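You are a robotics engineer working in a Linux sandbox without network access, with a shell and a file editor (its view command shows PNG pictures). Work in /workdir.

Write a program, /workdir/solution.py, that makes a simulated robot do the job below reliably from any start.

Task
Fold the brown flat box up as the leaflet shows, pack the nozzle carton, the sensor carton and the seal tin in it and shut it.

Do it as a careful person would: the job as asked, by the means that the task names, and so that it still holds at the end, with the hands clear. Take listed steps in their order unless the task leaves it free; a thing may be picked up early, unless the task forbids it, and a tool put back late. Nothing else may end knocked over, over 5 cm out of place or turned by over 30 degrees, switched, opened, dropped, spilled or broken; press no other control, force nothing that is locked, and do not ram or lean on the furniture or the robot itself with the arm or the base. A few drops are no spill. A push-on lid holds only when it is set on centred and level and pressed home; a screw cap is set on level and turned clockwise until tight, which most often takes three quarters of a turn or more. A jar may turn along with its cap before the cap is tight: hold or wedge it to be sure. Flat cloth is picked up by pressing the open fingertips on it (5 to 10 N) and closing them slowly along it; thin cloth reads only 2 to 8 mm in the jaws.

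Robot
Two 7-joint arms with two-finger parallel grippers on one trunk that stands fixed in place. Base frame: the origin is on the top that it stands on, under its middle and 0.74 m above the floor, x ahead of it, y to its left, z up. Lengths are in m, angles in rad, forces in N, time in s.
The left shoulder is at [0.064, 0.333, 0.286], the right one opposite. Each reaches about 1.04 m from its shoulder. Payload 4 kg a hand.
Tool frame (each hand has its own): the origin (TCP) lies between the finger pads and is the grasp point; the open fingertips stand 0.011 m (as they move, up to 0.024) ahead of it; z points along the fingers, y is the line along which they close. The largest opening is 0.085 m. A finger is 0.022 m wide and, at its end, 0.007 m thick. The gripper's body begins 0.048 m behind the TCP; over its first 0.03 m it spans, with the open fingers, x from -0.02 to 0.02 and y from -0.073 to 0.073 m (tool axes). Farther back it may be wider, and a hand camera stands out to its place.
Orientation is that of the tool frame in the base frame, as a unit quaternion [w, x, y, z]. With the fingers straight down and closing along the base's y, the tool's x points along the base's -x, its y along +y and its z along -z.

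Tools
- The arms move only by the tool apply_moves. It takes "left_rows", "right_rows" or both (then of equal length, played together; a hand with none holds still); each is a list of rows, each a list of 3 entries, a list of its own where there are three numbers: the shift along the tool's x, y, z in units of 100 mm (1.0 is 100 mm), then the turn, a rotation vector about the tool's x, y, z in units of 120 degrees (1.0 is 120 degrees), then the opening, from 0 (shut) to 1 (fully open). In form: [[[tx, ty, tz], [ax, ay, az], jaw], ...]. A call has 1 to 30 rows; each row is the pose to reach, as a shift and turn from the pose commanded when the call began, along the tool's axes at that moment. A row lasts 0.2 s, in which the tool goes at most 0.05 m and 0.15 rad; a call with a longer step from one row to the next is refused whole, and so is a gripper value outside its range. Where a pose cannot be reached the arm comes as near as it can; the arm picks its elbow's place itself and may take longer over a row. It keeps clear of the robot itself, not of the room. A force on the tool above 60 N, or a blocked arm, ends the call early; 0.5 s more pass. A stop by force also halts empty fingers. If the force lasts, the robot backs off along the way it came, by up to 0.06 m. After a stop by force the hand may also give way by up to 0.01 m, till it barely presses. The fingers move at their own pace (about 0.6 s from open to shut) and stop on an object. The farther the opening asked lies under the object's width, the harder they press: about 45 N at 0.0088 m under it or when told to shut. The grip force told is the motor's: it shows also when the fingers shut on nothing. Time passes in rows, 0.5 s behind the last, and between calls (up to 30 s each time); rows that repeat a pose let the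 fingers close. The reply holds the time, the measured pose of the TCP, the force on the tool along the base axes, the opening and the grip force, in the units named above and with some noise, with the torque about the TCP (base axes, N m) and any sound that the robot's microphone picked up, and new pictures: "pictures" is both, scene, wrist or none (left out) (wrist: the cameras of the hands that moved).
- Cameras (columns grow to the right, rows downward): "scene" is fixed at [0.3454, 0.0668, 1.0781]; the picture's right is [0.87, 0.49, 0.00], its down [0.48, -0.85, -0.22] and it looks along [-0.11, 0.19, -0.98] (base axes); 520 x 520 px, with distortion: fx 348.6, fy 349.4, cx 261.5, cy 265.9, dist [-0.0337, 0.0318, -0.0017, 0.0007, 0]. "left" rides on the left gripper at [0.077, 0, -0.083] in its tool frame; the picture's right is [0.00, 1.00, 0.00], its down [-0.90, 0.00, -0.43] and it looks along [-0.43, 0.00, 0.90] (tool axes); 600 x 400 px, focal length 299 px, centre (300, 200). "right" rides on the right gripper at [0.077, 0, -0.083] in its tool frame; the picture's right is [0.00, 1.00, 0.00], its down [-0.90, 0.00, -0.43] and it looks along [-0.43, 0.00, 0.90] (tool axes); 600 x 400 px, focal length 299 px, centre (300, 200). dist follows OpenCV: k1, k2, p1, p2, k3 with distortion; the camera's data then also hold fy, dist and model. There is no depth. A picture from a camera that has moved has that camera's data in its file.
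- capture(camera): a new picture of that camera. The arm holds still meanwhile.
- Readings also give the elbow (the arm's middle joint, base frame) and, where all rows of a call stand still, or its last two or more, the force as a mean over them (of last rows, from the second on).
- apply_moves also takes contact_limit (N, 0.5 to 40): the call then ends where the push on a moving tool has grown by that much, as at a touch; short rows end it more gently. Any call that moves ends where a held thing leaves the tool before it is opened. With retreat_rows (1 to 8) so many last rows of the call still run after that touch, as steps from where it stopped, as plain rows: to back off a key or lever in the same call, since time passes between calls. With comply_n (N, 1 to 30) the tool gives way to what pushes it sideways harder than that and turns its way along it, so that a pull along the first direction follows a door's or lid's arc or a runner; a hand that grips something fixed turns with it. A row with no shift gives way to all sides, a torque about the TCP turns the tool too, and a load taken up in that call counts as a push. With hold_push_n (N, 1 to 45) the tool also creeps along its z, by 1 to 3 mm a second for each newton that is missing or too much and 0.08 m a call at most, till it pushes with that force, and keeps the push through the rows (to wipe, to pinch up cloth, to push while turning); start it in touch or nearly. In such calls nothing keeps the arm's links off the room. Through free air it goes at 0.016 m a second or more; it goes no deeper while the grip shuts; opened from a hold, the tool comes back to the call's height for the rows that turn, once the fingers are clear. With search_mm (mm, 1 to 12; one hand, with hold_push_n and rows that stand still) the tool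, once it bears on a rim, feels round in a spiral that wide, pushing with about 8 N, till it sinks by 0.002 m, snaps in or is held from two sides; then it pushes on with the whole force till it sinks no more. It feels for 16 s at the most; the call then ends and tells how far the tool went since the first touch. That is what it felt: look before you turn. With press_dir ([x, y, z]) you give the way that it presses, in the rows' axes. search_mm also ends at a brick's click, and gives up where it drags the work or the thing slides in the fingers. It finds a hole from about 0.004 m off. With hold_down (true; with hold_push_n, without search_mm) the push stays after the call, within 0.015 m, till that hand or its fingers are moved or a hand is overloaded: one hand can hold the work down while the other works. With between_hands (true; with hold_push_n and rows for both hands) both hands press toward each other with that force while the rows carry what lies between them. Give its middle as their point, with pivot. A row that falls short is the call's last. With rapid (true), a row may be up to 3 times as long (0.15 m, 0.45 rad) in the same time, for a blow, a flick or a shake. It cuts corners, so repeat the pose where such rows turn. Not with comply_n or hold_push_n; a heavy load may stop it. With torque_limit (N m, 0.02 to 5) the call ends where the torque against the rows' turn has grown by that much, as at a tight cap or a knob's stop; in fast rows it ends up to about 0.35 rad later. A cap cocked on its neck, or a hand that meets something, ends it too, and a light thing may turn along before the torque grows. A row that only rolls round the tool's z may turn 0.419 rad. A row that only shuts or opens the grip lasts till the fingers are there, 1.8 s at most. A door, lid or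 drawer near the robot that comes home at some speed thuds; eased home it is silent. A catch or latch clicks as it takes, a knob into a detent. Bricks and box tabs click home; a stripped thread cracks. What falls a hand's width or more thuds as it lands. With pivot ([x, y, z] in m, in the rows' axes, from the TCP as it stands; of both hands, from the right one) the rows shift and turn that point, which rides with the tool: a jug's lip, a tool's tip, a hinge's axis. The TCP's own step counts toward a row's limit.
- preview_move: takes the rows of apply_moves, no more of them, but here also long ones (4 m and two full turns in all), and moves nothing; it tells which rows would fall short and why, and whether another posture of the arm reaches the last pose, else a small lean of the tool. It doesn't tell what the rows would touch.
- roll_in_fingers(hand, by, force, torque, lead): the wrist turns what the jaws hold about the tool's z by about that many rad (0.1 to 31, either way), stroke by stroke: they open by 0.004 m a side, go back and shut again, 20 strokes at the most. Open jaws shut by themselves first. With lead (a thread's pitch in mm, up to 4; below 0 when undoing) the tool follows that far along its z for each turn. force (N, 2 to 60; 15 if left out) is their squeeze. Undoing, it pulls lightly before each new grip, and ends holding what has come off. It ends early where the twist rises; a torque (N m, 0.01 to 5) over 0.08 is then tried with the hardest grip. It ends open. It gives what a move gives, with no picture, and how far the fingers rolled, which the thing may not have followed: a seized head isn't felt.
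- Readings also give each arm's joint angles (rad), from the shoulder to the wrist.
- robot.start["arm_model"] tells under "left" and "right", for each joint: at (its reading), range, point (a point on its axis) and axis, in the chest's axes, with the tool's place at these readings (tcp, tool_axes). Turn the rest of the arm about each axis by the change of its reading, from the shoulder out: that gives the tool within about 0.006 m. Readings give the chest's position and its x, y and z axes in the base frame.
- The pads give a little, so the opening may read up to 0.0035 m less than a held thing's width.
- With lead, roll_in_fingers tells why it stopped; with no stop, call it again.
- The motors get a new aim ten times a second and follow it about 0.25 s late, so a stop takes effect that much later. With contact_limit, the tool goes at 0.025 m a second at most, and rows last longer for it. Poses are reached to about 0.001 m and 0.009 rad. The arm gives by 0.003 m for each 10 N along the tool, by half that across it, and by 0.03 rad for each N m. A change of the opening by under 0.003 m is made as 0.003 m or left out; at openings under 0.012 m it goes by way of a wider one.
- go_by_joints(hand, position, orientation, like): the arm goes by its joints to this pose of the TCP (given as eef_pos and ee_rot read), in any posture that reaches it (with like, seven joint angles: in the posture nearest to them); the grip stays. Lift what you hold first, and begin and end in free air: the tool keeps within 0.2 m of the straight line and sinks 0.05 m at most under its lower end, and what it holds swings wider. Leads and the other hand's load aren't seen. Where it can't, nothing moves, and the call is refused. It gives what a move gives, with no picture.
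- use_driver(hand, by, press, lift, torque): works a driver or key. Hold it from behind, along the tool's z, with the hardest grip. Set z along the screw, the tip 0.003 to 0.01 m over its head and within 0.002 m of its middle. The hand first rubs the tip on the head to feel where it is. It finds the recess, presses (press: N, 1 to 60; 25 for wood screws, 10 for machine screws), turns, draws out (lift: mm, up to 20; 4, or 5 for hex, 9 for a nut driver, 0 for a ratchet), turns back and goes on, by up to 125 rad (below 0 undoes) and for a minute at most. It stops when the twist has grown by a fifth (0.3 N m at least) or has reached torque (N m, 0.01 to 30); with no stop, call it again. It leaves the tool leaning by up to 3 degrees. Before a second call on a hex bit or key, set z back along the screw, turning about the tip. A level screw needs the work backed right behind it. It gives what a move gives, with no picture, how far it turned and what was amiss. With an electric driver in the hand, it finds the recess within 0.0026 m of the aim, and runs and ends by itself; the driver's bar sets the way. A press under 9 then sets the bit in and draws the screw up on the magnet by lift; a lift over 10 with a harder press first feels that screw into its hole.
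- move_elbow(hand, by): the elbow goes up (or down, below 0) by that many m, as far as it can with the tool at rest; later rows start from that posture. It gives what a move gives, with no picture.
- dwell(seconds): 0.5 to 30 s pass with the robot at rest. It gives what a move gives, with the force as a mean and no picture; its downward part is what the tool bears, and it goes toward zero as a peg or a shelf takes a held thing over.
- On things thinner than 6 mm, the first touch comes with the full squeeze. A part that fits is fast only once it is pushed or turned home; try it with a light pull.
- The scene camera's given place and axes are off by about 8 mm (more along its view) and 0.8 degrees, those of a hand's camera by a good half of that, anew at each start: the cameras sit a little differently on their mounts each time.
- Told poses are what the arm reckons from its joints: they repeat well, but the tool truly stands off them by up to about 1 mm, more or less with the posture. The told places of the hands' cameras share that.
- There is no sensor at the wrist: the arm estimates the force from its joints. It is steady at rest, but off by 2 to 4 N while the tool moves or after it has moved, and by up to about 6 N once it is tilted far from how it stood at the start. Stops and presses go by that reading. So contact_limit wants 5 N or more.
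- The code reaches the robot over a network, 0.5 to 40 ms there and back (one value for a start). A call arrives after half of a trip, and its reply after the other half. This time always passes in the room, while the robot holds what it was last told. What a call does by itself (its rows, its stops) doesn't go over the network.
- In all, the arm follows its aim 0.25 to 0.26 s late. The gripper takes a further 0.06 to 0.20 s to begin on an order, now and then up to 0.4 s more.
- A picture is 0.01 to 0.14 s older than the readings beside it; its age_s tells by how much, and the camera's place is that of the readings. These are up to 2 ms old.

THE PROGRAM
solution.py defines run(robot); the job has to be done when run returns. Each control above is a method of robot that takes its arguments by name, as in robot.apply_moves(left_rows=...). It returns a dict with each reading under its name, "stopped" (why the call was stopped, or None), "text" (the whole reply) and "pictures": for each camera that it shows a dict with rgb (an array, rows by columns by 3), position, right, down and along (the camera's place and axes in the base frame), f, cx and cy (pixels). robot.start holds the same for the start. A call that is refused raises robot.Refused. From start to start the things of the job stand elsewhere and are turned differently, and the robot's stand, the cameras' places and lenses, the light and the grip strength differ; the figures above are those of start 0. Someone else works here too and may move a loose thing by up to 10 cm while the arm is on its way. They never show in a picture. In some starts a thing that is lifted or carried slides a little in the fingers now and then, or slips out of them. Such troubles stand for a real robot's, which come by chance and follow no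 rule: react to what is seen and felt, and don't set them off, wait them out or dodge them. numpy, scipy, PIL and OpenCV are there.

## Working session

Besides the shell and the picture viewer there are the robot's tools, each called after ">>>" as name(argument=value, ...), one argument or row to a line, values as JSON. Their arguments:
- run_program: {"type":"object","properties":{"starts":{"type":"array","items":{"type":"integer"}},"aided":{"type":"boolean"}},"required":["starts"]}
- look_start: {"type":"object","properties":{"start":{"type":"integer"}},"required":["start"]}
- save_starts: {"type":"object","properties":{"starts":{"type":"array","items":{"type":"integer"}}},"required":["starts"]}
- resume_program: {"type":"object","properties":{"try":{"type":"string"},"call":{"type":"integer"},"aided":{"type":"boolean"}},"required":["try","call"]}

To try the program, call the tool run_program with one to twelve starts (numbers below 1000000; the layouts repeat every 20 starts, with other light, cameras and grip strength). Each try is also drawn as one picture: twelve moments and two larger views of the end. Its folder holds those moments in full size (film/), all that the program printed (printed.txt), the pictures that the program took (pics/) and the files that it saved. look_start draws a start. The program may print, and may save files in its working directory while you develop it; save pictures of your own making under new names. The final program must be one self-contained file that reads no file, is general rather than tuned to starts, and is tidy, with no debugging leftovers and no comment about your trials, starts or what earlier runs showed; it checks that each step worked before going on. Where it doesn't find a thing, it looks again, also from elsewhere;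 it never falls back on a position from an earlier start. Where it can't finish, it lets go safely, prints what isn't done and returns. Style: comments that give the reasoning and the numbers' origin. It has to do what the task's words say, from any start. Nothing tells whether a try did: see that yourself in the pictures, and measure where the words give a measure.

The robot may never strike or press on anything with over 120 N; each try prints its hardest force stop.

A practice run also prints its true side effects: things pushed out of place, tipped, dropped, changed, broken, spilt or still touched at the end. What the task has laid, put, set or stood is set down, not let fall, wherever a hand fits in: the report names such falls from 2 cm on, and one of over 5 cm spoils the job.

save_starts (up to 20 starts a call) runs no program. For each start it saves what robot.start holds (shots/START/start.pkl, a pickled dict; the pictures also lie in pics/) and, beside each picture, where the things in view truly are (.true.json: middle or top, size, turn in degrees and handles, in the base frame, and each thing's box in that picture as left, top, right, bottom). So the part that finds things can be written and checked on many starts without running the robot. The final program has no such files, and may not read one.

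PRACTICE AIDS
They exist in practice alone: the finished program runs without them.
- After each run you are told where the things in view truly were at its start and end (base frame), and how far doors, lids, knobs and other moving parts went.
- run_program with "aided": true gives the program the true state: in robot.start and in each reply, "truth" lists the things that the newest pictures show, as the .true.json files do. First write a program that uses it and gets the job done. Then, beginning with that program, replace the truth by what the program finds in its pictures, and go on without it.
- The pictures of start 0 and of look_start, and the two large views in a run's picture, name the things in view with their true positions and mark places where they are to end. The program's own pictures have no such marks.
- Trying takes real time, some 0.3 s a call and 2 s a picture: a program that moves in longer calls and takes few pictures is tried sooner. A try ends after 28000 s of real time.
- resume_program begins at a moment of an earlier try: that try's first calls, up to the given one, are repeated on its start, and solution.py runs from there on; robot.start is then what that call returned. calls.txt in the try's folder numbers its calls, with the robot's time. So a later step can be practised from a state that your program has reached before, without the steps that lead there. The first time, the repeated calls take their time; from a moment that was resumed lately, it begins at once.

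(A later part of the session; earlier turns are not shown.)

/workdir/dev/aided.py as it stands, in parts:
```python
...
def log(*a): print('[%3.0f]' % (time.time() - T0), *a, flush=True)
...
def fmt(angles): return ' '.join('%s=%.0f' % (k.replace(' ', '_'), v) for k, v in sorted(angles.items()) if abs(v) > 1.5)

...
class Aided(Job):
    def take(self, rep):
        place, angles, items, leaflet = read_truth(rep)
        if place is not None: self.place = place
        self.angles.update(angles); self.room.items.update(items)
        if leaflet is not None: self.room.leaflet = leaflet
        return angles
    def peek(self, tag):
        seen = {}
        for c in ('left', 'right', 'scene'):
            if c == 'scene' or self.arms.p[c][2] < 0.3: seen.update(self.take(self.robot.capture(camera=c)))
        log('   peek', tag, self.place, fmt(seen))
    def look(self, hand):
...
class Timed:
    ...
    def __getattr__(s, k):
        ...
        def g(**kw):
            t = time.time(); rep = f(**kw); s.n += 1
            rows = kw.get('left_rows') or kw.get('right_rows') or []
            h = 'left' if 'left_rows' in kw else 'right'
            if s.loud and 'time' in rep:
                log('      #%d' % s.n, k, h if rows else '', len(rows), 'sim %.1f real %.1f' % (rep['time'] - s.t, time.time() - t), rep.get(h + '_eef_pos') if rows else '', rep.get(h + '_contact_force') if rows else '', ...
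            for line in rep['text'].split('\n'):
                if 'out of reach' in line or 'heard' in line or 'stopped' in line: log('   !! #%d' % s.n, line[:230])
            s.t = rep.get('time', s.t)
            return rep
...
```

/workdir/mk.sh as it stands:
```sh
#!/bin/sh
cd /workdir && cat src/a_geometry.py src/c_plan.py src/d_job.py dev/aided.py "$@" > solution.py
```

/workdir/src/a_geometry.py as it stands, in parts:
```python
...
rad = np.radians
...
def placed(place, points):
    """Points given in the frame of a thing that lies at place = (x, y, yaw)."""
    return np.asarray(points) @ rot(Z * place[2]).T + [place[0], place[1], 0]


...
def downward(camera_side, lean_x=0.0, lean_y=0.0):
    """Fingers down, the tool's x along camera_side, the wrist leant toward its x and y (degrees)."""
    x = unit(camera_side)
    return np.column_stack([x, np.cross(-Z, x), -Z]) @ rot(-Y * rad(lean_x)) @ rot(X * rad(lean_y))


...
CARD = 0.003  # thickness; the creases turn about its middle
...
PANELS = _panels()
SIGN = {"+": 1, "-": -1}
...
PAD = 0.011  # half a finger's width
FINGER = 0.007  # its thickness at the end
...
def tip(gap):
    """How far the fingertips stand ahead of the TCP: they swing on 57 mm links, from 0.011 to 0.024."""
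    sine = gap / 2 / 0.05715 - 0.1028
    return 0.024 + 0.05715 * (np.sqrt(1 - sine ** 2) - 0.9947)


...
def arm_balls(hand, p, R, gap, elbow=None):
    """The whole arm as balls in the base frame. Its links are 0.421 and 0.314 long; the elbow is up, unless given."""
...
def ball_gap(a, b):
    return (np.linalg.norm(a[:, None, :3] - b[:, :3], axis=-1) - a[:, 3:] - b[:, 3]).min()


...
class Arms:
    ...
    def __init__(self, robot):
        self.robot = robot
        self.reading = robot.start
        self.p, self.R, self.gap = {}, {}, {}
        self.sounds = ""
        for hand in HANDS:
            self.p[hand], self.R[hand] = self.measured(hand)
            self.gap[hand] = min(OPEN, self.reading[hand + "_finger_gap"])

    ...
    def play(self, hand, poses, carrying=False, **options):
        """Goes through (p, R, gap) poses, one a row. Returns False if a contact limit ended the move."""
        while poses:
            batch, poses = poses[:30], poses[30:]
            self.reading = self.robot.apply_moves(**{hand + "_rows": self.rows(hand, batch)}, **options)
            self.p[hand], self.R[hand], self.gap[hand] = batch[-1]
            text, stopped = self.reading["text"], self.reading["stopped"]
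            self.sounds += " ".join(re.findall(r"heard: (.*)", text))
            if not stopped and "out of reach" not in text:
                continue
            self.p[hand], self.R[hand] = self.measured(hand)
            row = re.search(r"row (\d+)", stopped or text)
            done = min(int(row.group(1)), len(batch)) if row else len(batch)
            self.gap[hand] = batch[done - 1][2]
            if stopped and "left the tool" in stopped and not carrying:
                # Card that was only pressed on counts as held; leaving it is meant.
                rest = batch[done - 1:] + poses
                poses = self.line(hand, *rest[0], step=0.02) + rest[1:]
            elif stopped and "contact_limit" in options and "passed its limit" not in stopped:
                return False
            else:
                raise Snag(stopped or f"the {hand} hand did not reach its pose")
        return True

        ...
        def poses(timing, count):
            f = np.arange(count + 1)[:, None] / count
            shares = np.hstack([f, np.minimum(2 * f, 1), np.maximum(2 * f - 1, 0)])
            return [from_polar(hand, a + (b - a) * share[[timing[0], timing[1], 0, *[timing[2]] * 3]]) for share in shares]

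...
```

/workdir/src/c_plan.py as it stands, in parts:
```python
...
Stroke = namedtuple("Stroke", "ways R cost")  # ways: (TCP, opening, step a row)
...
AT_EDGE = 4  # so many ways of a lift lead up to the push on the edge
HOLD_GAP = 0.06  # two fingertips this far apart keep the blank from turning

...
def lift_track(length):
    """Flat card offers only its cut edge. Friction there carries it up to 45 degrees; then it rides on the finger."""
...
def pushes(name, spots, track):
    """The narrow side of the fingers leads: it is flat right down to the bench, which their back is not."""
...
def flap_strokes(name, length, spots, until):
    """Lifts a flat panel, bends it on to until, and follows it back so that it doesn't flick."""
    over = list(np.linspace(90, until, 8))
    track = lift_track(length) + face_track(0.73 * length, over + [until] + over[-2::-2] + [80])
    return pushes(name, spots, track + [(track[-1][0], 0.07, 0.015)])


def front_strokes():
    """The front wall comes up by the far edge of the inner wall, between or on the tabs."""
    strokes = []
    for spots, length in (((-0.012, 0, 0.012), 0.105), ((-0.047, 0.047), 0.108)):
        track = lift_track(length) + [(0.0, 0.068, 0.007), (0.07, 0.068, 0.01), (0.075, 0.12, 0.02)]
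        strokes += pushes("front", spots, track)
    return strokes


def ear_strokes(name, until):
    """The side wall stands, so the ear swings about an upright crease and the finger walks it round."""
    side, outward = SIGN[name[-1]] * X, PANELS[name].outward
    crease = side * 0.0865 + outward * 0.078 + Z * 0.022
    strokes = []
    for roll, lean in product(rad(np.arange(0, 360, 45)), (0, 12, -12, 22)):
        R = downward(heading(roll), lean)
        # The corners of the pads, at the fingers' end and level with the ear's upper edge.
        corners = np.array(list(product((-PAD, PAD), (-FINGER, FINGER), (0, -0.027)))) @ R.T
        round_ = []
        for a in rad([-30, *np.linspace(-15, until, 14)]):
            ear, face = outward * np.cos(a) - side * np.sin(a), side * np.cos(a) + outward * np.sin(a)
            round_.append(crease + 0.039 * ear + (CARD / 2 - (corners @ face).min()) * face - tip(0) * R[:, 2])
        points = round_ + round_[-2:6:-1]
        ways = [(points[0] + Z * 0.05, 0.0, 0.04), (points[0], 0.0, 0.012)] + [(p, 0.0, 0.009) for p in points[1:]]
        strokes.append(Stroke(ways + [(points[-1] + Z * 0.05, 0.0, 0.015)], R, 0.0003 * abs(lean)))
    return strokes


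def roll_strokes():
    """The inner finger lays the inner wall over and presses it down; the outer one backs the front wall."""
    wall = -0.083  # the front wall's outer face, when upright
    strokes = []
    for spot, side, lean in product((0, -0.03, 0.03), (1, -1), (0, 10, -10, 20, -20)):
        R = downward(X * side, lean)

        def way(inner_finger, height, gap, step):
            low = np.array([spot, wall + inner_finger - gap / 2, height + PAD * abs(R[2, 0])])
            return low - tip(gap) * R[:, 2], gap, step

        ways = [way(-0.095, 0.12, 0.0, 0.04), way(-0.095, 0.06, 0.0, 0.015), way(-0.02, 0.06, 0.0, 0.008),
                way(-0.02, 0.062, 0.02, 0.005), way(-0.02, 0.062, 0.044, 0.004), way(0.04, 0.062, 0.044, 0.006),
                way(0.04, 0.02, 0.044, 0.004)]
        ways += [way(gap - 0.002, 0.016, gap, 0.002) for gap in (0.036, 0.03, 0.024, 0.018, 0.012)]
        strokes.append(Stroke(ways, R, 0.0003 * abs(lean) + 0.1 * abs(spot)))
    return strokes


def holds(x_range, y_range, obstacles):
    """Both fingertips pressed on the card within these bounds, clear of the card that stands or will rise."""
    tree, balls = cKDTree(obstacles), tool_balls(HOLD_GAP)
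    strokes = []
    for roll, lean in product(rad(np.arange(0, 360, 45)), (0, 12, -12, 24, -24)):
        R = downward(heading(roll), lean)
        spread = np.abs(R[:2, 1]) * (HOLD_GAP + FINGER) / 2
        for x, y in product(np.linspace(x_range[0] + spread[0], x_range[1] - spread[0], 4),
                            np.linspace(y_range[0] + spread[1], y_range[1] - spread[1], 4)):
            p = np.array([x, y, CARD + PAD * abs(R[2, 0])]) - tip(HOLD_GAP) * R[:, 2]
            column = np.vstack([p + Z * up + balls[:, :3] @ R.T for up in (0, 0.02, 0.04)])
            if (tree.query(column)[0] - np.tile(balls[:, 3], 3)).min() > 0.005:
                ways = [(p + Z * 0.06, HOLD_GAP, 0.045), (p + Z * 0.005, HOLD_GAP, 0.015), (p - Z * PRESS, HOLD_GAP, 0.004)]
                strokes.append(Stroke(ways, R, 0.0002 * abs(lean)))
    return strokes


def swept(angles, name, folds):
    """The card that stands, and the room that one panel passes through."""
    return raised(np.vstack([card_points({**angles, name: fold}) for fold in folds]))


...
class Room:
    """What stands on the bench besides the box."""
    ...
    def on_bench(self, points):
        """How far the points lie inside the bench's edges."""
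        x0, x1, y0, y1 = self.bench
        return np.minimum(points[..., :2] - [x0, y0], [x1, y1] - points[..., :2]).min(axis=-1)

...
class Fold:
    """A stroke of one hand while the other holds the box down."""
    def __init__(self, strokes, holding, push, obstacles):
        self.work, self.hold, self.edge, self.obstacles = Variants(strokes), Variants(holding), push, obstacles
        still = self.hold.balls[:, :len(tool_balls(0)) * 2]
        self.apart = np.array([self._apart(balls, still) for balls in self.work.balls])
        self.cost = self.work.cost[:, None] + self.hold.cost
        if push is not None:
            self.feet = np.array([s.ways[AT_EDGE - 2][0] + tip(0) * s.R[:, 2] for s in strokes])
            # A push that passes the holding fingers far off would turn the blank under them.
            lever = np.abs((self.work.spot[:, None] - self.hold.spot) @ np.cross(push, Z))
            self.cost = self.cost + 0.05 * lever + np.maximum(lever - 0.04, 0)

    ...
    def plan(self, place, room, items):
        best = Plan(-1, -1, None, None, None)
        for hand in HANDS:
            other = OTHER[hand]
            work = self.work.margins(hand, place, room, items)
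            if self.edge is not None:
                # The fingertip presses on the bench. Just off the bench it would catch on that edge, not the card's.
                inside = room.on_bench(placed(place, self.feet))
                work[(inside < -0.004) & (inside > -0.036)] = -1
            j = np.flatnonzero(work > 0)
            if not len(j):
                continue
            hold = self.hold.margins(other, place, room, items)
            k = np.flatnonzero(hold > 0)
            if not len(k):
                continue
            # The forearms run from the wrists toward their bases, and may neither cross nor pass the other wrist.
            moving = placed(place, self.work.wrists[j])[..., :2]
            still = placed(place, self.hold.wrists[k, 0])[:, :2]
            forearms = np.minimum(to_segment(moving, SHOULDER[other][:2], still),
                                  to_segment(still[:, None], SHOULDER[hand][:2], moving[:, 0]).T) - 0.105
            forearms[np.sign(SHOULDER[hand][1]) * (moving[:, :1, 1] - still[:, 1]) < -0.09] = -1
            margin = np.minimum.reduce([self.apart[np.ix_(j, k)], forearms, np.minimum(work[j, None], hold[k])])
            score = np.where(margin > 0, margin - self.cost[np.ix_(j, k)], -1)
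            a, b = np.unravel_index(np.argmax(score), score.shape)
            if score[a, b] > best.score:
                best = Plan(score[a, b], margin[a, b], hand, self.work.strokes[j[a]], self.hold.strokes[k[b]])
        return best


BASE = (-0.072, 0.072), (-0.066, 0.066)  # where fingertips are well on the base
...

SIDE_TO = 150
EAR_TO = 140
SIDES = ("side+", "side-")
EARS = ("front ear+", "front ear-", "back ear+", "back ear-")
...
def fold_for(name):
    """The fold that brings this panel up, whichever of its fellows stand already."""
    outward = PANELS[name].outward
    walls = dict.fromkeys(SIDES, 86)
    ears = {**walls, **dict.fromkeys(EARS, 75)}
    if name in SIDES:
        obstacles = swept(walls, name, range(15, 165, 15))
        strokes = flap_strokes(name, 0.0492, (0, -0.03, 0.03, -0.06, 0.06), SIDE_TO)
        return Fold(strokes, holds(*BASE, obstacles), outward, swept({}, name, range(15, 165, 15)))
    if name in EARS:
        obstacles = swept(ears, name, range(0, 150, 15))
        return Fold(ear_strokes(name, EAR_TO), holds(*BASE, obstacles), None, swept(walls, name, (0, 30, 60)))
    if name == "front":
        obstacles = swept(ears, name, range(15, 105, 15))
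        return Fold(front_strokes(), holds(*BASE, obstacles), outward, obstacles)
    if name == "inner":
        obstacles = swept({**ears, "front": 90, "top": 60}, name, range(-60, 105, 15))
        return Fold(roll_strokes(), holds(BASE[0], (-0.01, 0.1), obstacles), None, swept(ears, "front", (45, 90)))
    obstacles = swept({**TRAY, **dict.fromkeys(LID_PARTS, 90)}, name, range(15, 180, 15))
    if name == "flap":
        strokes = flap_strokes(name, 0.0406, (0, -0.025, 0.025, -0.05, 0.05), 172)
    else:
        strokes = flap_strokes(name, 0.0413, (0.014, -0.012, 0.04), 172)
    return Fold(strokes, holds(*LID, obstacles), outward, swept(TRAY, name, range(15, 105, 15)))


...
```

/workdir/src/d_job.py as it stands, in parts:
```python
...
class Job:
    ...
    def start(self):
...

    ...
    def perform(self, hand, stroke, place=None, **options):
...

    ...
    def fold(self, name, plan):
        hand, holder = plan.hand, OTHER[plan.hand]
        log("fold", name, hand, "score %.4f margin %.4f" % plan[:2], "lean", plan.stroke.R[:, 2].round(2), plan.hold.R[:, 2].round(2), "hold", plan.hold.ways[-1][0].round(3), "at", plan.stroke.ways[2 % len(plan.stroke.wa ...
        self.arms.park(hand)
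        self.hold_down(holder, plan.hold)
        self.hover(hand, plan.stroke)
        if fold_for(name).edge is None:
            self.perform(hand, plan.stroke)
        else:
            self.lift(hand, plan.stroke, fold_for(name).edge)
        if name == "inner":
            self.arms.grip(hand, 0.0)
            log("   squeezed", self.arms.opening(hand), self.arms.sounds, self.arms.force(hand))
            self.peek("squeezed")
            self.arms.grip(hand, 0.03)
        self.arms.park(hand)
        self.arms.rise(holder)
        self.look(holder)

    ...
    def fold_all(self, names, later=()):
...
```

```bash
cd /workdir && cat runs/022_start2/printed.txt | cut -c1-260; tail -20 runs/022_start2/calls.txt | cut -c1-200; ls runs/022_start2 runs/022_start2/film; nproc; free -g
```

```text
[ 16]    look #8 t=15 [ 0.2183 -0.082  -0.0785]  
[ 17] fold side- left score 0.0063 margin 0.0143 lean [ 0.  0. -1.] [-0.41  0.   -0.91] hold [ 0.032 -0.032  0.014] at [-0.155 -0.06   0.023]
[ 29]    hold force [-1.6 -2.  28.9] -1.0 give 0.0098
[ 61]    give 0.0075 [-12.1  -0.2   2.2]
[ 97]    !! #19 stopped in row 3 (right hand): the held thing left the tool; the commanded pose is now the measured one
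[102]    look #22 t=64 [ 0.2208 -0.0818 -0.0734] side-=71 
[127] slide [ 0.221 -0.082 -0.073] -> [ 0.195 -0.075  0.   ] left 0.02
[173]    look #31 t=108 [ 0.1949 -0.0745 -0.0007] side-=71 
[173] fold side+ right score 0.0171 margin 0.0200 lean [ 0.  0. -1.] [ 0.21 -0.   -0.98] hold [-0.028 -0.011  0.013] at [0.155 0.    0.023]
[182]    hold force [ 1.3  2.8 22.2] -1.1 give 0.0098
[195]    give 0.0079 [13.2 -2.3  2.6]
[226]    !! #41 stopped in row 4 (left hand): the held thing left the tool; the commanded pose is now the measured one
[235]    look #44 t=146 [ 0.1931 -0.0753  0.0004] side+=71 side-=71 
[235] fold front ear+ right score 0.0164 margin 0.0200 lean [-0.21  0.   -0.98] [ 0.  0. -1.] hold [-0.024 -0.011  0.011] at [ 0.115 -0.112  0.045]
[244]    hold force [-1.   3.9 20.6] -2.0 give 0.0099
[280]    !! #53 stopped in row 3 (left hand): the held thing left the tool; the commanded pose is now the measured one
[289]    look #56 t=180 [ 0.1931 -0.0753  0.0004] front_ear+=62 side+=64 side-=71 
[289] fold back ear+ left score 0.0164 margin 0.0200 lean [-0.21  0.   -0.98] [ 0.  0. -1.] hold [-0.024  0.011  0.011] at [0.115 0.112 0.045]
[303]    hold force [-1.8 -1.6 25.7] -0.8 give 0.0098
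[345]    !! #65 stopped in row 4 (right hand): the held thing left the tool; the commanded pose is now the measured one
[355]    look #68 t=220 [ 0.1931 -0.0753  0.0004] back_ear+=65 front_ear+=62 side+=67 side-=71 
[355] fold front ear- left score 0.0099 margin 0.0183 lean [ 0.15 -0.15 -0.98] [-0.41  0.   -0.91] hold [ 0.032 -0.011  0.014] at [-0.114 -0.108  0.045]
[361]    hold force [-1.1 -3.1 28.9] -1.6 give 0.0099
[399]    !! #74 left hand out of reach, approached as far as the arm can: row 6 (row 6: the arm would meet the other arm; short by 0.005 m and 0.0 rad)
Traceback (most recent call last):
  File "solution.py", line 915, in run
    job.fold_all(EARS, ('front', 'inner'))
    ~~~~~~~~~~~~^^^^^^^^^^^^^^^^^^^^^^^^^^
  File "solution.py", line 826, in fold_all
    self.fold(name, plans[name])
    ~~~~~~~~~^^^^^^^^^^^^^^^^^^^
  File "solution.py", line 770, in fold
    self.arms.park(hand)
    ~~~~~~~~~~~~~~^^^^^^
  File "solution.py", line 315, in park
    self.rise(hand)
    ~~~~~~~~~^^^^^^
  File "solution.py", line 281, in rise
    self.follow(hand, [(np.array([p[0], p[1], min(HIGH, p[2] + 0.03)]), None, 0.015),
    ~~~~~~~~~~~^^^^^^^^^^^^^^^^^^^^^^^^^^^^^^^^^^^^^^^^^^^^^^^^^^^^^^^^^^^^^^^^^^^^^^
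  File "solution.py", line 273, in follow
    return self.play(hand, poses, **options)
           ~~~~~~~~~^^^^^^^^^^^^^^^^^^^^^^^^
  File "solution.py", line 254, in play
    raise Snag(stopped or f"the {hand} hand did not reach its pose")
<run_path>.Snag: the left hand did not reach its pose
55 179.7 s apply_moves
56 179.8 s capture
57 183.3 s apply_moves
58 189.6 s apply_moves
59 193.1 s apply_moves
60 195.6 s apply_moves
61 202.9 s apply_moves
62 206.4 s apply_moves
63 208.3 s apply_moves
64 211.4 s apply_moves
65 212.5 s apply_moves
66 214.6 s apply_moves
67 220.5 s apply_moves
68 220.5 s capture
69 221.8 s apply_moves
70 225.2 s apply_moves
71 231.2 s apply_moves
72 238.5 s apply_moves
73 242.0 s apply_moves
74 243.7 s apply_moves
runs/022_start2:
calls.txt
film
film.png
pics
printed.txt
solution.py

runs/022_start2/film:
00_0s.png
01_15s.png
02_34s.png
03_49s.png
04_61s.png
05_105s.png
06_120s.png
07_145s.png
08_164s.png
09_183s.png
10_220s.png
11_244s.png
2
               total        used        free      shared  buff/cache   available
Mem:               3           0           3           0           0           3
Swap:              0           0           0
```

View /workdir/start0/pics/000_scene.png

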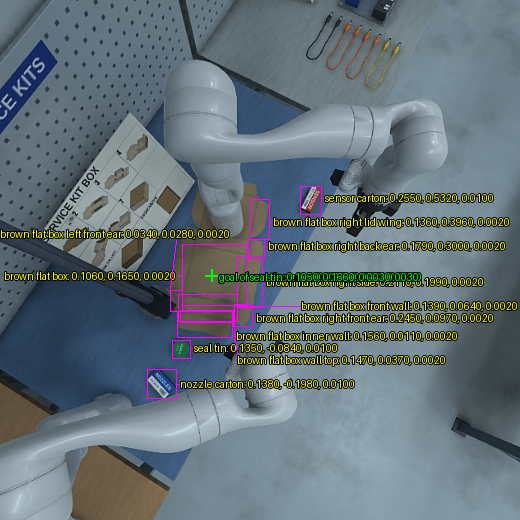

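```bash
cd /workdir && python3 - <<'E'
import re
s=open('src/c_plan.py').read()
s=s.replace('''    return pushes(name, spots, track + [(track[-1][0], 0.07, 0.015)])''','''    return pushes(name, spots, track + [(track[-1][0], 0.07, 0.015), (track[0][0], 0.07, 0.03)])''')
s=s.replace('''(0.07, 0.068, 0.01), (0.075, 0.12, 0.02)]''','''(0.085, 0.068, 0.01), (length + 0.008, 0.12, 0.03)]''')
s=s.replace('''ways + [(points[-1] + Z * 0.05, 0.0, 0.015)], R''','''ways + [(points[-1] + Z * 0.065, 0.0, 0.015), (points[0] + Z * 0.065, 0.0, 0.03)], R''')
s=s.replace("- 0.105\n","- 0.115\n")
open('src/c_plan.py','w').write(s)
E
cat > dev/t11.py <<'E'
def run(robot):
    robot = Timed(robot)
    job = Aided(robot)
    job.room.leaflet = (-0.1, 0, np.pi); job.room.bench = (-0.3, 0.36, -0.6, 0.6)
    job.take(robot.capture(camera='scene'))
    job.take(robot.capture(camera='right'))
    log(job.place, fmt(job.angles), job.room.items)
    job.fold_all(['front ear-', 'back ear-'], ('front', 'inner'))
    job.fold_all(['front'], ['inner'])
    job.peek('front')
E
./mk.sh dev/t11.py
```

```text
(no output)
```

>>> resume_program(
  try="runs/022_start2",
  call=67,
  aided=true,
)

```text
start 2: the program ran to its end; ended at 345 s after 47 calls; force stops 0; side effects: none; picture: runs/023_start2/film.png
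truly, at the start (base frame, m): brown flat box middle [0.218, -0.082, 0.002], turned -4.0 degrees; nozzle carton middle [0.22, -0.401, 0.01], turned 21.0 degrees; brown flat box inside top [0.218, -0.08, 0.003], turned -4.0 degrees; seal tin middle [0.001, -0.168, 0.01], turned 114.0 degrees; brown flat box right front ear middle [0.321, -0.198, 0.002], turned to -0.0 degrees (shut 90.0, open 0.0); brown flat box right back ear middle [0.337, 0.015, 0.002], turned to 0.0 degrees (shut 90.0, open 0.0); brown flat box right lid wing middle [0.335, 0.12, 0.002], turned to 0.0 degrees (shut 90.0, open 0.0); brown flat box right side middle [0.329, -0.091, 0.002], turned to 0.0 degrees (shut 90.0, open 0.0); brown flat box inner wall middle [0.206, -0.243, 0.002], turned to 0.0 degrees (shut 90.0, open 0.0); brown flat box wall top middle [0.208, -0.216, 0.002], turned to -0.0 degrees (shut 90.0, open 0.0); brown flat box front wall middle [0.21, -0.188, 0.002], turned to -0.0 degrees (shut 90.0, open 0.0); brown flat box back wall middle [0.227, 0.024, 0.002], turned to -0.0 degrees (shut 90.0, open 0.0); brown flat box lid middle [0.234, 0.125, 0.002], turned to 0.0 degrees (shut 90.0, open 0.0)
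truly, at the end (base frame, m): brown flat box middle [0.265, -0.044, 0.002], turned -10.0 degrees; nozzle carton middle [0.22, -0.401, 0.01], turned 21.0 degrees; brown flat box inside top [0.265, -0.043, 0.003], turned -10.0 degrees; sensor carton middle [0.19, 0.428, 0.01], turned -68.0 degrees; seal tin middle [0.001, -0.168, 0.01], turned 114.0 degrees; brown flat box right back ear middle [0.361, 0.036, 0.034], turned to 50.4 degrees (shut 90.0, open 0.0); brown flat box right side middle [0.363, -0.061, 0.022], turned to 57.6 degrees (shut 90.0, open 0.0); brown flat box back wall middle [0.283, 0.06, 0.002], turned to 0.2 degrees (shut 90.0, open 0.0); brown flat box left back ear middle [0.189, 0.076, 0.025], turned to -0.6 degrees (shut 90.0, open 0.0); brown flat box left side middle [0.171, -0.029, 0.025], turned to 70.9 degrees (shut 90.0, open 0.0); brown flat box right front ear middle [0.326, -0.148, 0.036], turned to 62.3 degrees (shut 90.0, open 0.0); brown flat box left front ear middle [0.181, -0.122, 0.033], turned to 65.5 degrees (shut 90.0, open 0.0); brown flat box lid middle [0.3, 0.16, 0.002], turned to -0.3 degrees (shut 90.0, open 0.0); brown flat box inner wall middle [0.24, -0.189, 0.037], turned to 2.3 degrees (shut 90.0, open 0.0); brown flat box front wall middle [0.247, -0.149, 0.007], turned to 11.8 degrees (shut 90.0, open 0.0); brown flat box right lid wing middle [0.4, 0.146, 0.002], turned to 0.0 degrees (shut 90.0, open 0.0)
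truly, parts that move: brown flat box right front ear turns from 90 (shut) to 0 (open) degrees: -0 at the start, -5.5 to 122.2 on the way, 62.3 at the end; brown flat box right back ear turns from 90 (shut) to 0 (open) degrees: 0 at the start, -5.5 to 122.1 on the way, 50.4 at the end; brown flat box right lid wing turns from 90 (shut) to 0 (open) degrees: 0 at the start, 0 to 0 on the way, 0 at the end; brown flat box right side turns from 90 (shut) to 0 (open) degrees: 0 at the start, 0 to 138.1 on the way, 57.6 at the end; brown flat box inner wall turns from 90 (shut) to 0 (open) degrees: 0 at the start, 0 to 13.8 on the way, 2.3 at the end; brown flat box wall top turns from 90 (shut) to 0 (open) degrees: -0 at the start, -0 to 71.2 on the way, 42.9 at the end; brown flat box front wall turns from 90 (shut) to 0 (open) degrees: -0 at the start, -0 to 20.4 on the way, 11.8 at the end; brown flat box back wall turns from 90 (shut) to 0 (open) degrees: -0 at the start, -0 to 0.3 on the way, 0.2 at the end
[320] [ 0.1931 -0.0753  0.0004] back_ear+=65 front_ear+=62 side+=67 side-=71 {'nozzle carton': array([ 0.22  , -0.401 ,  0.3665]), 'seal tin': array([ 0.001 , -0.168 ,  1.9897]), 'sensor carton': array([ 0.19  ,  0.428 , -1.1868])}
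[322] fold front ear- left score 0.0099 margin 0.0183 lean [ 0.15 -0.15 -0.98] [-0.41  0.   -0.91] hold [ 0.032 -0.011  0.014] at [-0.114 -0.108  0.045]
[329]    hold force [-1.8 -2.6 28.9] -0.5 give 0.0099
[380]    !! #10 stopped in row 3 (right hand): the held thing left the tool; the commanded pose is now the measured one
[385]    look #13 t=257 [ 0.1931 -0.0753  0.0004] back_ear+=65 front_ear+=62 front_ear-=66 side+=67 side-=66 
[385] fold back ear- left score 0.0089 margin 0.0113 lean [ 0.  0. -1.] [-0.21  0.   -0.98] hold [ 0.028 -0.011  0.013] at [-0.111  0.112  0.046]
[390]    hold force [-4.3 -1.3 28.8] -0.3 give 0.0099
[433]    !! #21 stopped in row 3 (right hand): the held thing left the tool; the commanded pose is now the measured one
[437]    look #24 t=284 [ 0.2213 -0.0879 -0.3406] back_ear+=65 front_ear+=62 front_ear-=65 side+=67 side-=71 
[443] slide [ 0.221 -0.088 -0.341] -> [ 0.255 -0.     0.209] left 0.02
[462] opening 0.0
[479]    look #34 t=315 [ 0.2641 -0.0457 -0.167 ] back_ear+=50 front_ear+=62 front_ear-=65 side+=54 side-=71 
[479] fold front right score 0.0141 margin 0.0198 lean [-0.17  0.   -0.98] [ 0.  0. -1.] hold [0.024 0.032 0.011] at [ 0.051 -0.209  0.023]
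[485]    hold force [-3.4  3.6 25. ] -1.6 give 0.0097
[498]    give 0.0063 [ -1.6 -17.9   3.4]
[531]    !! #43 stopped in row 4 (left hand): the held thing left the tool; the commanded pose is now the measured one
[535]    look #46 t=344 [ 0.2647 -0.0445 -0.1681] back_ear+=50 front=12 front_ear+=62 front_ear-=66 inner=2 side+=58 side-=71 
[536]    peek front [ 0.2647 -0.0445 -0.1681] back_ear+=50 front=12 front_ear+=62 front_ear-=66 inner=2 side+=58 side-=71
```

View /workdir/runs/023_start2/film.png

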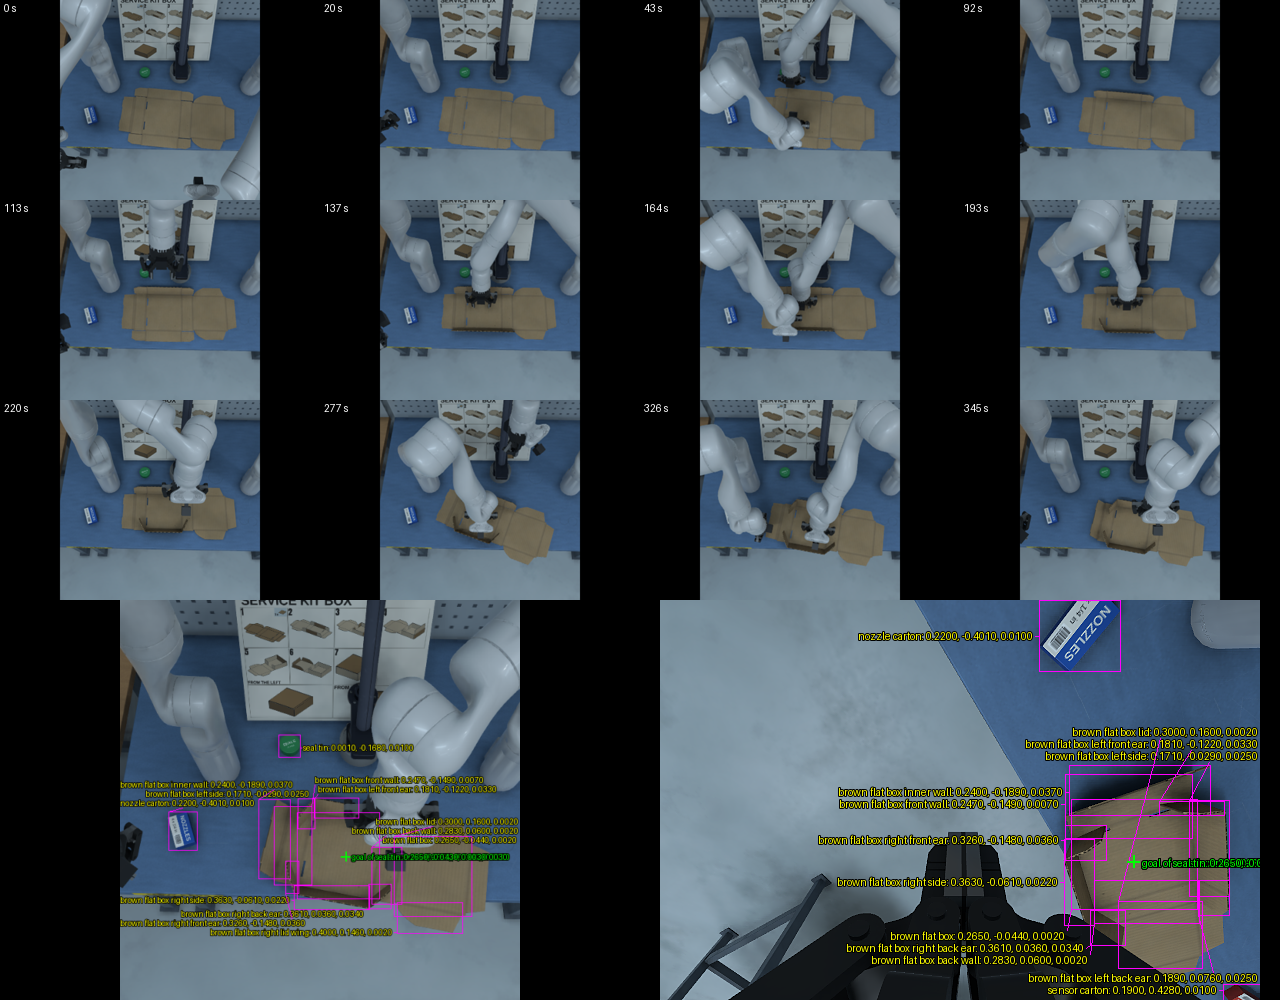

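```bash
cd /workdir && sed -n 76,95p runs/023_start2/calls.txt; cat > /tmp/g.py <<'E'
exec(open('/workdir/src/a_geometry.py').read()+open('/workdir/src/c_plan.py').read())
np.set_printoptions(precision=3,suppress=True,linewidth=200)
room=Room(); room.leaflet=(-0.1,0,np.pi); room.bench=(-0.3,0.36,-0.6,0.6)
room.items={'nozzle carton':[0.22,-0.401,0.3665],'seal tin':[0.001,-0.168,1.99],'sensor carton':[0.19,0.428,-1.19]}
place=np.array([0.1931,-0.0753,0.0004])
p=fold_for('back ear-').plan(place,room,list(room.items))
print(p.hand,p.margin); print(p.stroke.R); print(p.hold.R, p.hold.ways[-1])
h=arm_balls('right',placed(place,p.hold.ways[-1][0]),p.hold.R,0.06)
for w in p.stroke.ways:
    b=arm_balls('left',placed(place,w[0]),p.stroke.R,0)
    print(w[0], ball_gap(b,h).round(3))
E
python3 /tmp/g.py
```

```text
76 252.8 s apply_moves
77 253.8 s apply_moves
78 255.8 s apply_moves
79 257.2 s apply_moves
80 257.2 s capture
81 258.2 s apply_moves
82 261.5 s apply_moves
83 264.8 s apply_moves
84 271.3 s apply_moves
85 275.0 s apply_moves
86 276.7 s apply_moves
87 279.9 s apply_moves
88 280.9 s apply_moves
89 282.8 s apply_moves
90 283.7 s apply_moves
91 283.7 s capture
92 291.6 s apply_moves
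93 298.9 s apply_moves
94 299.6 s apply_moves
95 302.5 s apply_moves
left 0.011283892506942839
[[ 0.707  0.707  0.   ]
 [ 0.707 -0.707  0.   ]
 [ 0.     0.    -1.   ]]
[[ 0.978  0.    -0.208]
 [ 0.    -1.     0.   ]
 [-0.208  0.    -0.978]] (array([ 0.028, -0.011,  0.013]), 0.06, 0.004)
[-0.118  0.105  0.096] 0.102
[-0.118  0.105  0.046] 0.094
[-0.111  0.112  0.046] 0.089
[-0.103  0.116  0.046] 0.083
[-0.094  0.119  0.046] 0.076
[-0.084  0.119  0.046] 0.068
[-0.074  0.117  0.046] 0.059
[-0.065  0.112  0.046] 0.049
[-0.06   0.108  0.046] 0.043
[-0.055  0.104  0.046] 0.037
[-0.05   0.098  0.046] 0.031
[-0.047  0.091  0.046] 0.026
[-0.045  0.082  0.046] 0.023
[-0.045  0.074  0.046] 0.02
[-0.048  0.064  0.046] 0.017
[-0.051  0.057  0.046] 0.016
[-0.048  0.064  0.046] 0.017
[-0.045  0.074  0.046] 0.02
[-0.045  0.082  0.046] 0.023
[-0.047  0.091  0.046] 0.026
[-0.05   0.098  0.046] 0.031
[-0.055  0.104  0.046] 0.037
[-0.06   0.108  0.046] 0.043
[-0.06   0.108  0.111] 0.057
[-0.118  0.105  0.111] 0.101
```

View /workdir/runs/023_start2/film/09_277s.png

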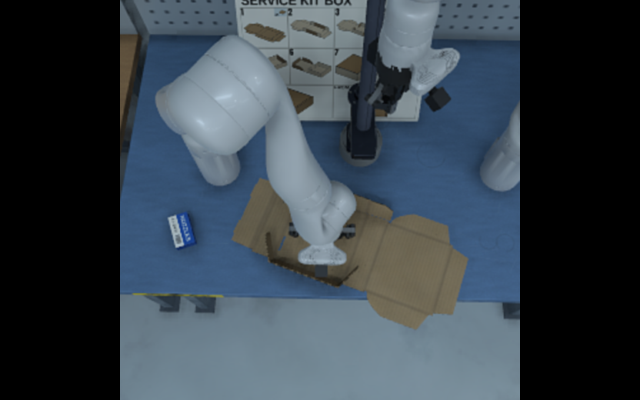

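```bash
cd /workdir && python3 - <<'E'
s=open('src/c_plan.py').read()
a=s.index('def front_strokes():'); b=s.index('def roll_strokes():')
s=s[:a]+'''def front_strokes():
    """The wall top's crease is the softest, so the inner wall comes up first; the front wall is then pushed low down."""
    strokes = []
    for spots, length in (((-0.012, 0, 0.012), 0.0557), ((-0.047, 0.047), 0.0587)):
        track = [(out + WALL, height, step) for out, height, step in lift_track(length)]
        track += [(0.066, 0.035, 0.006), (0.054, 0.028, 0.006), (0.053, 0.014, 0.006), (0.046, 0.015, 0.003)]
        track += [(WALL * np.cos(a) + 0.001, 0.76 * WALL * np.sin(a), 0.005) for a in rad([30, 45, 60, 75, 92])]
        strokes += pushes("front", spots, track + [(0.06, 0.03, 0.008), (track[0][0], 0.07, 0.03)])
    return strokes


def ear_strokes(name, until):
    """The inner finger walks the ear round and crimps it against the side wall, which the outer finger backs."""
    side, outward = SIGN[name[-1]] * X, PANELS[name].outward
    crease = side * 0.0865 + outward * 0.078 + Z * 0.022
    strokes = []
    for camera, lean_x, lean_y in product((Y, -Y), (0, 12, -12, 22, -22), (0, 10, -10, 18, -18)):
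        R = downward(camera, lean_x, lean_y)
        across = R[:, 1] * np.sign(R[:, 1] @ side)
        # The corners of a pad, at the finger's end and level with the wall's upper edge.
        pad = np.array([x * R[:, 0] - up * R[:, 2] for x, up in product((-PAD, PAD), (0, 0.027))])
        finger = np.vstack([pad, pad - across * FINGER])
        round_, gap = [], 0
        for a in rad(np.linspace(until, -55, 19)):
            ear, face = outward * np.cos(a) - side * np.sin(a), side * np.cos(a) + outward * np.sin(a)
            inner = 0.039 * ear + (CARD / 2 - (finger @ face).min()) * face
            slack = np.interp(a, rad([100, 140]), [0.009, 0])  # the outer finger has to pass the wall's end first
            gap = max(gap, (CARD / 2 + slack - inner @ side - (pad @ side).min()) / (across @ side))
            round_.append((crease + inner + across * gap / 2 - tip(gap) * R[:, 2], gap, 0.009))
        ways = round_[:0:-1] + round_[:8]
        (first, gap, _), (last, _, _) = ways[0], ways[-1]
        above = Z * 0.06
        ways = [(first + above, gap, 0.04), (first, gap, 0.012)] + ways[1:] + [(last + above, gap, 0.015), (first + above, gap, 0.03)]
        strokes.append(Stroke(ways, R, 0.0002 * abs(lean_x) + 0.0003 * abs(lean_y)))
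    return strokes


'''+s[b:]
s=s.replace("HOLD_GAP = 0.06 ","WALL = 0.0492  # the walls' height, from crease to crease\nHOLD_GAP = 0.06 ")
s=s.replace("SIDE_TO = 150\nEAR_TO = 140","SIDE_TO = 169\nEAR_TO = 165")
s=s.replace("obstacles = swept(ears, name, range(0, 150, 15))","obstacles = swept(ears, name, range(0, 180, 15))")
s=s.replace("swept(walls, name, (0, 30, 60)))","swept(walls, name, (-30, 0, 30, 60)))")
s=s.replace("""obstacles = swept(ears, name, range(15, 105, 15))
        return Fold(front""","""obstacles = swept({**ears, "top": 55}, name, range(0, 105, 15))
        return Fold(front""")
s=s.replace("ears = {**walls, **dict.fromkeys(EARS, 75)}","ears = {**walls, **dict.fromkeys(EARS, 85)}")
open('src/c_plan.py','w').write(s)
s=open('src/a_geometry.py').read()
s=s.replace("batch, poses = poses[:30], poses[30:]","batch, poses = poses[:self.batch], poses[self.batch:]").replace('        self.sounds = ""\n','        self.sounds = ""\n        self.batch = 30\n')
open('src/a_geometry.py','w').write(s)
s=open('src/d_job.py').read()
s=s.replace("""        if fold_for(name).edge is None:
            self.perform(hand, plan.stroke)
""","""        self.watch(name, True)
        if fold_for(name).edge is None:
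            self.perform(hand, plan.stroke)
""").replace("""        if name == "inner":
""","""        self.watch(name, False)
        if name == "inner":
""")
open('src/d_job.py','w').write(s)
s=open('dev/aided.py').read()
s=s.replace("    def peek(self, tag):","""    watched = ()
    def watch(self, name, on):
        on = on and any(w in name for w in self.watched)
        self.arms.batch = 5 if on else 30; self.robot.loud = on
    def peek(self, tag):""")
s=s.replace("rep.get(h + '_contact_force') if rows else '', np.round(rep.get(h + '_joint angles'), 1) if rows else '')","rep.get(h + '_contact_force') if rows else '', rep.get(h + '_finger_gap') if rows else '')")
open('dev/aided.py','w').write(s)
E
cat > /tmp/g.py <<'E'
exec(open('/workdir/src/a_geometry.py').read()+open('/workdir/src/c_plan.py').read())
np.set_printoptions(precision=3,suppress=True,linewidth=200)
room=Room(); room.leaflet=(-0.1,0,np.pi); room.bench=(-0.3,0.36,-0.6,0.6)
room.items={'nozzle carton':[0.22,-0.401,0.3665],'seal tin':[0.001,-0.168,1.99],'sensor carton':[0.19,0.428,-1.19]}
for w in ear_strokes('back ear+',165)[0].ways: print(w[0],round(w[1],4))
for place in ([0.1931,-0.0753,0],[0.22,0,0],[0.22,-0.05,0],[0.22,0.05,0]):
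  for n in EARS+('front',):
    p=fold_for(n).plan(np.array(place),room,list(room.items))
    print(place,n,p.hand,round(p.score,4),round(p.margin,4), *( (p.stroke.R[:,0],p.stroke.R[:,2],p.hold.R[:,0],p.hold.R[:,2]) if p.hand else ()))
E
python3 /tmp/g.py
```

```text
[0.152 0.088 0.103] 0.0504
[0.152 0.088 0.043] 0.0504
[0.149 0.097 0.043] 0.0504
[0.143 0.105 0.043] 0.0504
[0.135 0.111 0.043] 0.0504
[0.125 0.116 0.043] 0.0504
[0.117 0.118 0.043] 0.0504
[0.11  0.119 0.043] 0.0504
[0.103 0.118 0.043] 0.0504
[0.096 0.116 0.043] 0.0504
[0.088 0.112 0.043] 0.0504
[0.081 0.106 0.043] 0.0504
[0.076 0.099 0.043] 0.0504
[0.072 0.089 0.043] 0.0504
[0.071 0.08  0.043] 0.0504
[0.07  0.071 0.044] 0.0469
[0.07  0.062 0.044] 0.041
[0.072 0.053 0.045] 0.0328
[0.075 0.046 0.046] 0.0251
[0.08  0.041 0.046] 0.0158
[0.075 0.046 0.046] 0.0251
[0.072 0.053 0.045] 0.0328
[0.07  0.062 0.044] 0.041
[0.07  0.071 0.044] 0.0469
[0.071 0.08  0.043] 0.0504
[0.072 0.089 0.043] 0.0504
[0.076 0.099 0.043] 0.0504
[0.076 0.099 0.103] 0.0504
[0.152 0.088 0.103] 0.0504
[0.1931, -0.0753, 0] front ear+ right 0.017 0.02 [0. 1. 0.] [-0.174  0.    -0.985] [-1.  0.  0.] [ 0.  0. -1.]
[0.1931, -0.0753, 0] front ear- left -0.0024 0.0098 [ 0.    -0.927  0.375] [-0.174 -0.369 -0.913] [ 0.914  0.    -0.407] [-0.407  0.    -0.914]
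[0.1931, -0.0753, 0] back ear+ right 0.0161 0.0185 [0. 1. 0.] [ 0.  0. -1.] [-0.978  0.    -0.208] [ 0.208 -0.    -0.978]
[0.1931, -0.0753, 0] back ear- None -1 -1
[0.1931, -0.0753, 0] front right 0.0106 0.02 [ 0. -1.  0.] [-0.342  0.    -0.94 ] [0.707 0.707 0.   ] [ 0.  0. -1.]
[0.22, 0, 0] front ear+ right 0.0176 0.02 [0. 1. 0.] [ 0.  0. -1.] [-0.978  0.    -0.208] [ 0.208 -0.    -0.978]
[0.22, 0, 0] front ear- left 0.005 0.0128 [ 0. -1.  0.] [ 0.174  0.    -0.985] [ 0.914  0.    -0.407] [-0.407  0.    -0.914]
[0.22, 0, 0] back ear+ left 0.0176 0.02 [ 0. -1.  0.] [ 0.  0. -1.] [-0.978  0.    -0.208] [ 0.208 -0.    -0.978]
[0.22, 0, 0] back ear- right 0.0062 0.0188 [ 0.     0.978 -0.208] [ 0.309 -0.198 -0.93 ] [-0.646 -0.646  0.407] [-0.288 -0.288 -0.914]
[0.22, 0, 0] front right 0.0138 0.02 [ 0. -1.  0.] [-0.174  0.    -0.985] [0.707 0.707 0.   ] [ 0.  0. -1.]
[0.22, -0.05, 0] front ear+ right 0.0176 0.02 [0. 1. 0.] [ 0.  0. -1.] [-0.978  0.    -0.208] [ 0.208 -0.    -0.978]
[0.22, -0.05, 0] front ear- left 0.0048 0.0116 [ 0.    -0.927  0.375] [ 0.    -0.375 -0.927] [ 0.978  0.    -0.208] [-0.208  0.    -0.978]
[0.22, -0.05, 0] back ear+ left 0.017 0.02 [ 0. -1.  0.] [-0.174  0.    -0.985] [-1.  0.  0.] [ 0.  0. -1.]
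[0.22, -0.05, 0] back ear- None -1 -1
[0.22, -0.05, 0] front right 0.0136 0.02 [ 0. -1.  0.] [-0.342  0.    -0.94 ] [0.707 0.707 0.   ] [ 0.  0. -1.]
[0.22, 0.05, 0] front ear+ right 0.017 0.02 [0. 1. 0.] [-0.174  0.    -0.985] [-1.  0.  0.] [ 0.  0. -1.]
[0.22, 0.05, 0] front ear- None -1 -1
[0.22, 0.05, 0] back ear+ left 0.0176 0.02 [0. 1. 0.] [ 0.  0. -1.] [-0.978  0.    -0.208] [ 0.208 -0.    -0.978]
[0.22, 0.05, 0] back ear- right 0.0108 0.02 [0.    0.927 0.375] [ 0.     0.375 -0.927] [ 0.914  0.    -0.407] [-0.407  0.    -0.914]
[0.22, 0.05, 0] front right 0.0125 0.019 [ 0. -1.  0.] [-0.342  0.    -0.94 ] [0.707 0.707 0.   ] [ 0.  0. -1.]
```

```bash
cd /workdir && python3 - <<'E'
s=open('src/c_plan.py').read()
s=s.replace("round_, gap = [], 0\n","round_ = []\n").replace("gap = max(gap, (CARD","gap = max(0.014, (CARD")
s=s.replace("""        (first, gap, _), (last, _, _) = ways[0], ways[-1]
        above = Z * 0.06
        ways = [(first + above, gap, 0.04), (first, gap, 0.012)] + ways[1:] + [(last + above, gap, 0.015), (first + above, gap, 0.03)]
""","""        (first, gap, _), (last, wide, _) = ways[0], ways[-1]
        above = Z * 0.06
        ways = [(first + above, gap, 0.04), (first, gap, 0.012), *ways[1:], (last + above, wide, 0.015), (first + above, gap, 0.03)]
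""")
s=s.replace("def holds(x_range, y_range, obstacles):","def holds(x_range, y_range, obstacles, rows=4):")
s=s.replace("y_range[1] - spread[1], 4))","y_range[1] - spread[1], rows))")
s=s.replace("Fold(ear_strokes(name, EAR_TO), holds(*BASE, obstacles)","Fold(ear_strokes(name, EAR_TO), holds(BASE[0], sorted(outward[1] * np.array([0.06, -0.18])), obstacles, 6)")
s=s.replace("""            k = np.flatnonzero(hold > 0)
""","""            k = np.flatnonzero((hold > 0) & (room.on_bench(placed(place, self.pressed)).min(axis=1) > 0.004))
""")
s=s.replace("""        self.cost = self.work.cost[:, None] + self.hold.cost
""","""        self.cost = self.work.cost[:, None] + self.hold.cost
        self.pressed = np.array([[s.ways[-1][0] + s.R @ [0, side * HOLD_GAP / 2, tip(HOLD_GAP)] for side in (1, -1)]
                                 for s in holding])
""")
open('src/c_plan.py','w').write(s)
E
python3 /tmp/g.py | tail -20
cat > dev/t9.py <<'E'
def run(robot):
    robot = Timed(robot)
    job = Aided(robot); job.watched = ('front', 'back ear-')
    job.room.leaflet = (-0.1, 0, np.pi); job.room.bench = (-0.3, 0.36, -0.6, 0.6)
    job.take(robot.start)
    job.start()
    job.look('left')
    job.fold_all(SIDES, EARS + ('front', 'inner'))
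    job.fold_all(EARS, ('front', 'inner'))
    job.fold_all(['front'], ['inner'])
E
./mk.sh dev/t9.py
```

```text
[0.1931, -0.0753, 0] front ear+ right 0.0176 0.02 [ 0.     0.978 -0.208] [ 0.    -0.208 -0.978] [0.707 0.707 0.   ] [ 0.  0. -1.]
[0.1931, -0.0753, 0] front ear- left 0.0051 0.0119 [ 0.    -0.927  0.375] [ 0.    -0.375 -0.927] [ 0.978  0.    -0.208] [-0.208  0.    -0.978]
[0.1931, -0.0753, 0] back ear+ left 0.0152 0.02 [ 0.    -0.978  0.208] [ 0.    -0.208 -0.978] [ 0.978  0.    -0.208] [-0.208  0.    -0.978]
[0.1931, -0.0753, 0] back ear- None -1 -1
[0.1931, -0.0753, 0] front right 0.0106 0.02 [ 0. -1.  0.] [-0.342  0.    -0.94 ] [0.707 0.707 0.   ] [ 0.  0. -1.]
[0.22, 0, 0] front ear+ right 0.02 0.02 [0. 1. 0.] [ 0.  0. -1.] [-1.  0.  0.] [ 0.  0. -1.]
[0.22, 0, 0] front ear- right 0.0159 0.0183 [ 0.     0.978 -0.208] [ 0.    -0.208 -0.978] [1. 0. 0.] [ 0.  0. -1.]
[0.22, 0, 0] back ear+ left 0.02 0.02 [ 0. -1.  0.] [ 0.  0. -1.] [-1.  0.  0.] [ 0.  0. -1.]
[0.22, 0, 0] back ear- left 0.0159 0.0183 [ 0.    -0.978 -0.208] [ 0.     0.208 -0.978] [1. 0. 0.] [ 0.  0. -1.]
[0.22, 0, 0] front right 0.0138 0.02 [ 0. -1.  0.] [-0.174  0.    -0.985] [0.707 0.707 0.   ] [ 0.  0. -1.]
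[0.22, -0.05, 0] front ear+ right 0.02 0.02 [0. 1. 0.] [ 0.  0. -1.] [1. 0. 0.] [ 0.  0. -1.]
[0.22, -0.05, 0] front ear- right 0.0143 0.0187 [ 0.     0.927 -0.375] [ 0.    -0.375 -0.927] [1. 0. 0.] [ 0.  0. -1.]
[0.22, -0.05, 0] back ear+ left 0.0176 0.02 [ 0. -1.  0.] [ 0.  0. -1.] [-0.978  0.    -0.208] [ 0.208 -0.    -0.978]
[0.22, -0.05, 0] back ear- left 0.0122 0.02 [ 0. -1.  0.] [-0.309  0.    -0.951] [ 0.978  0.    -0.208] [-0.208  0.    -0.978]
[0.22, -0.05, 0] front right 0.0136 0.02 [ 0. -1.  0.] [-0.342  0.    -0.94 ] [0.707 0.707 0.   ] [ 0.  0. -1.]
[0.22, 0.05, 0] front ear+ right 0.0176 0.02 [0. 1. 0.] [ 0.  0. -1.] [ 0.978  0.    -0.208] [-0.208  0.    -0.978]
[0.22, 0.05, 0] front ear- right 0.0122 0.02 [0. 1. 0.] [-0.309  0.    -0.951] [ 0.978  0.    -0.208] [-0.208  0.    -0.978]
[0.22, 0.05, 0] back ear+ left 0.02 0.02 [ 0. -1.  0.] [ 0.  0. -1.] [1. 0. 0.] [ 0.  0. -1.]
[0.22, 0.05, 0] back ear- left 0.0143 0.0187 [ 0.    -0.927 -0.375] [ 0.     0.375 -0.927] [1. 0. 0.] [ 0.  0. -1.]
[0.22, 0.05, 0] front right 0.0125 0.019 [ 0. -1.  0.] [-0.342  0.    -0.94 ] [0.707 0.707 0.   ] [ 0.  0. -1.]
```

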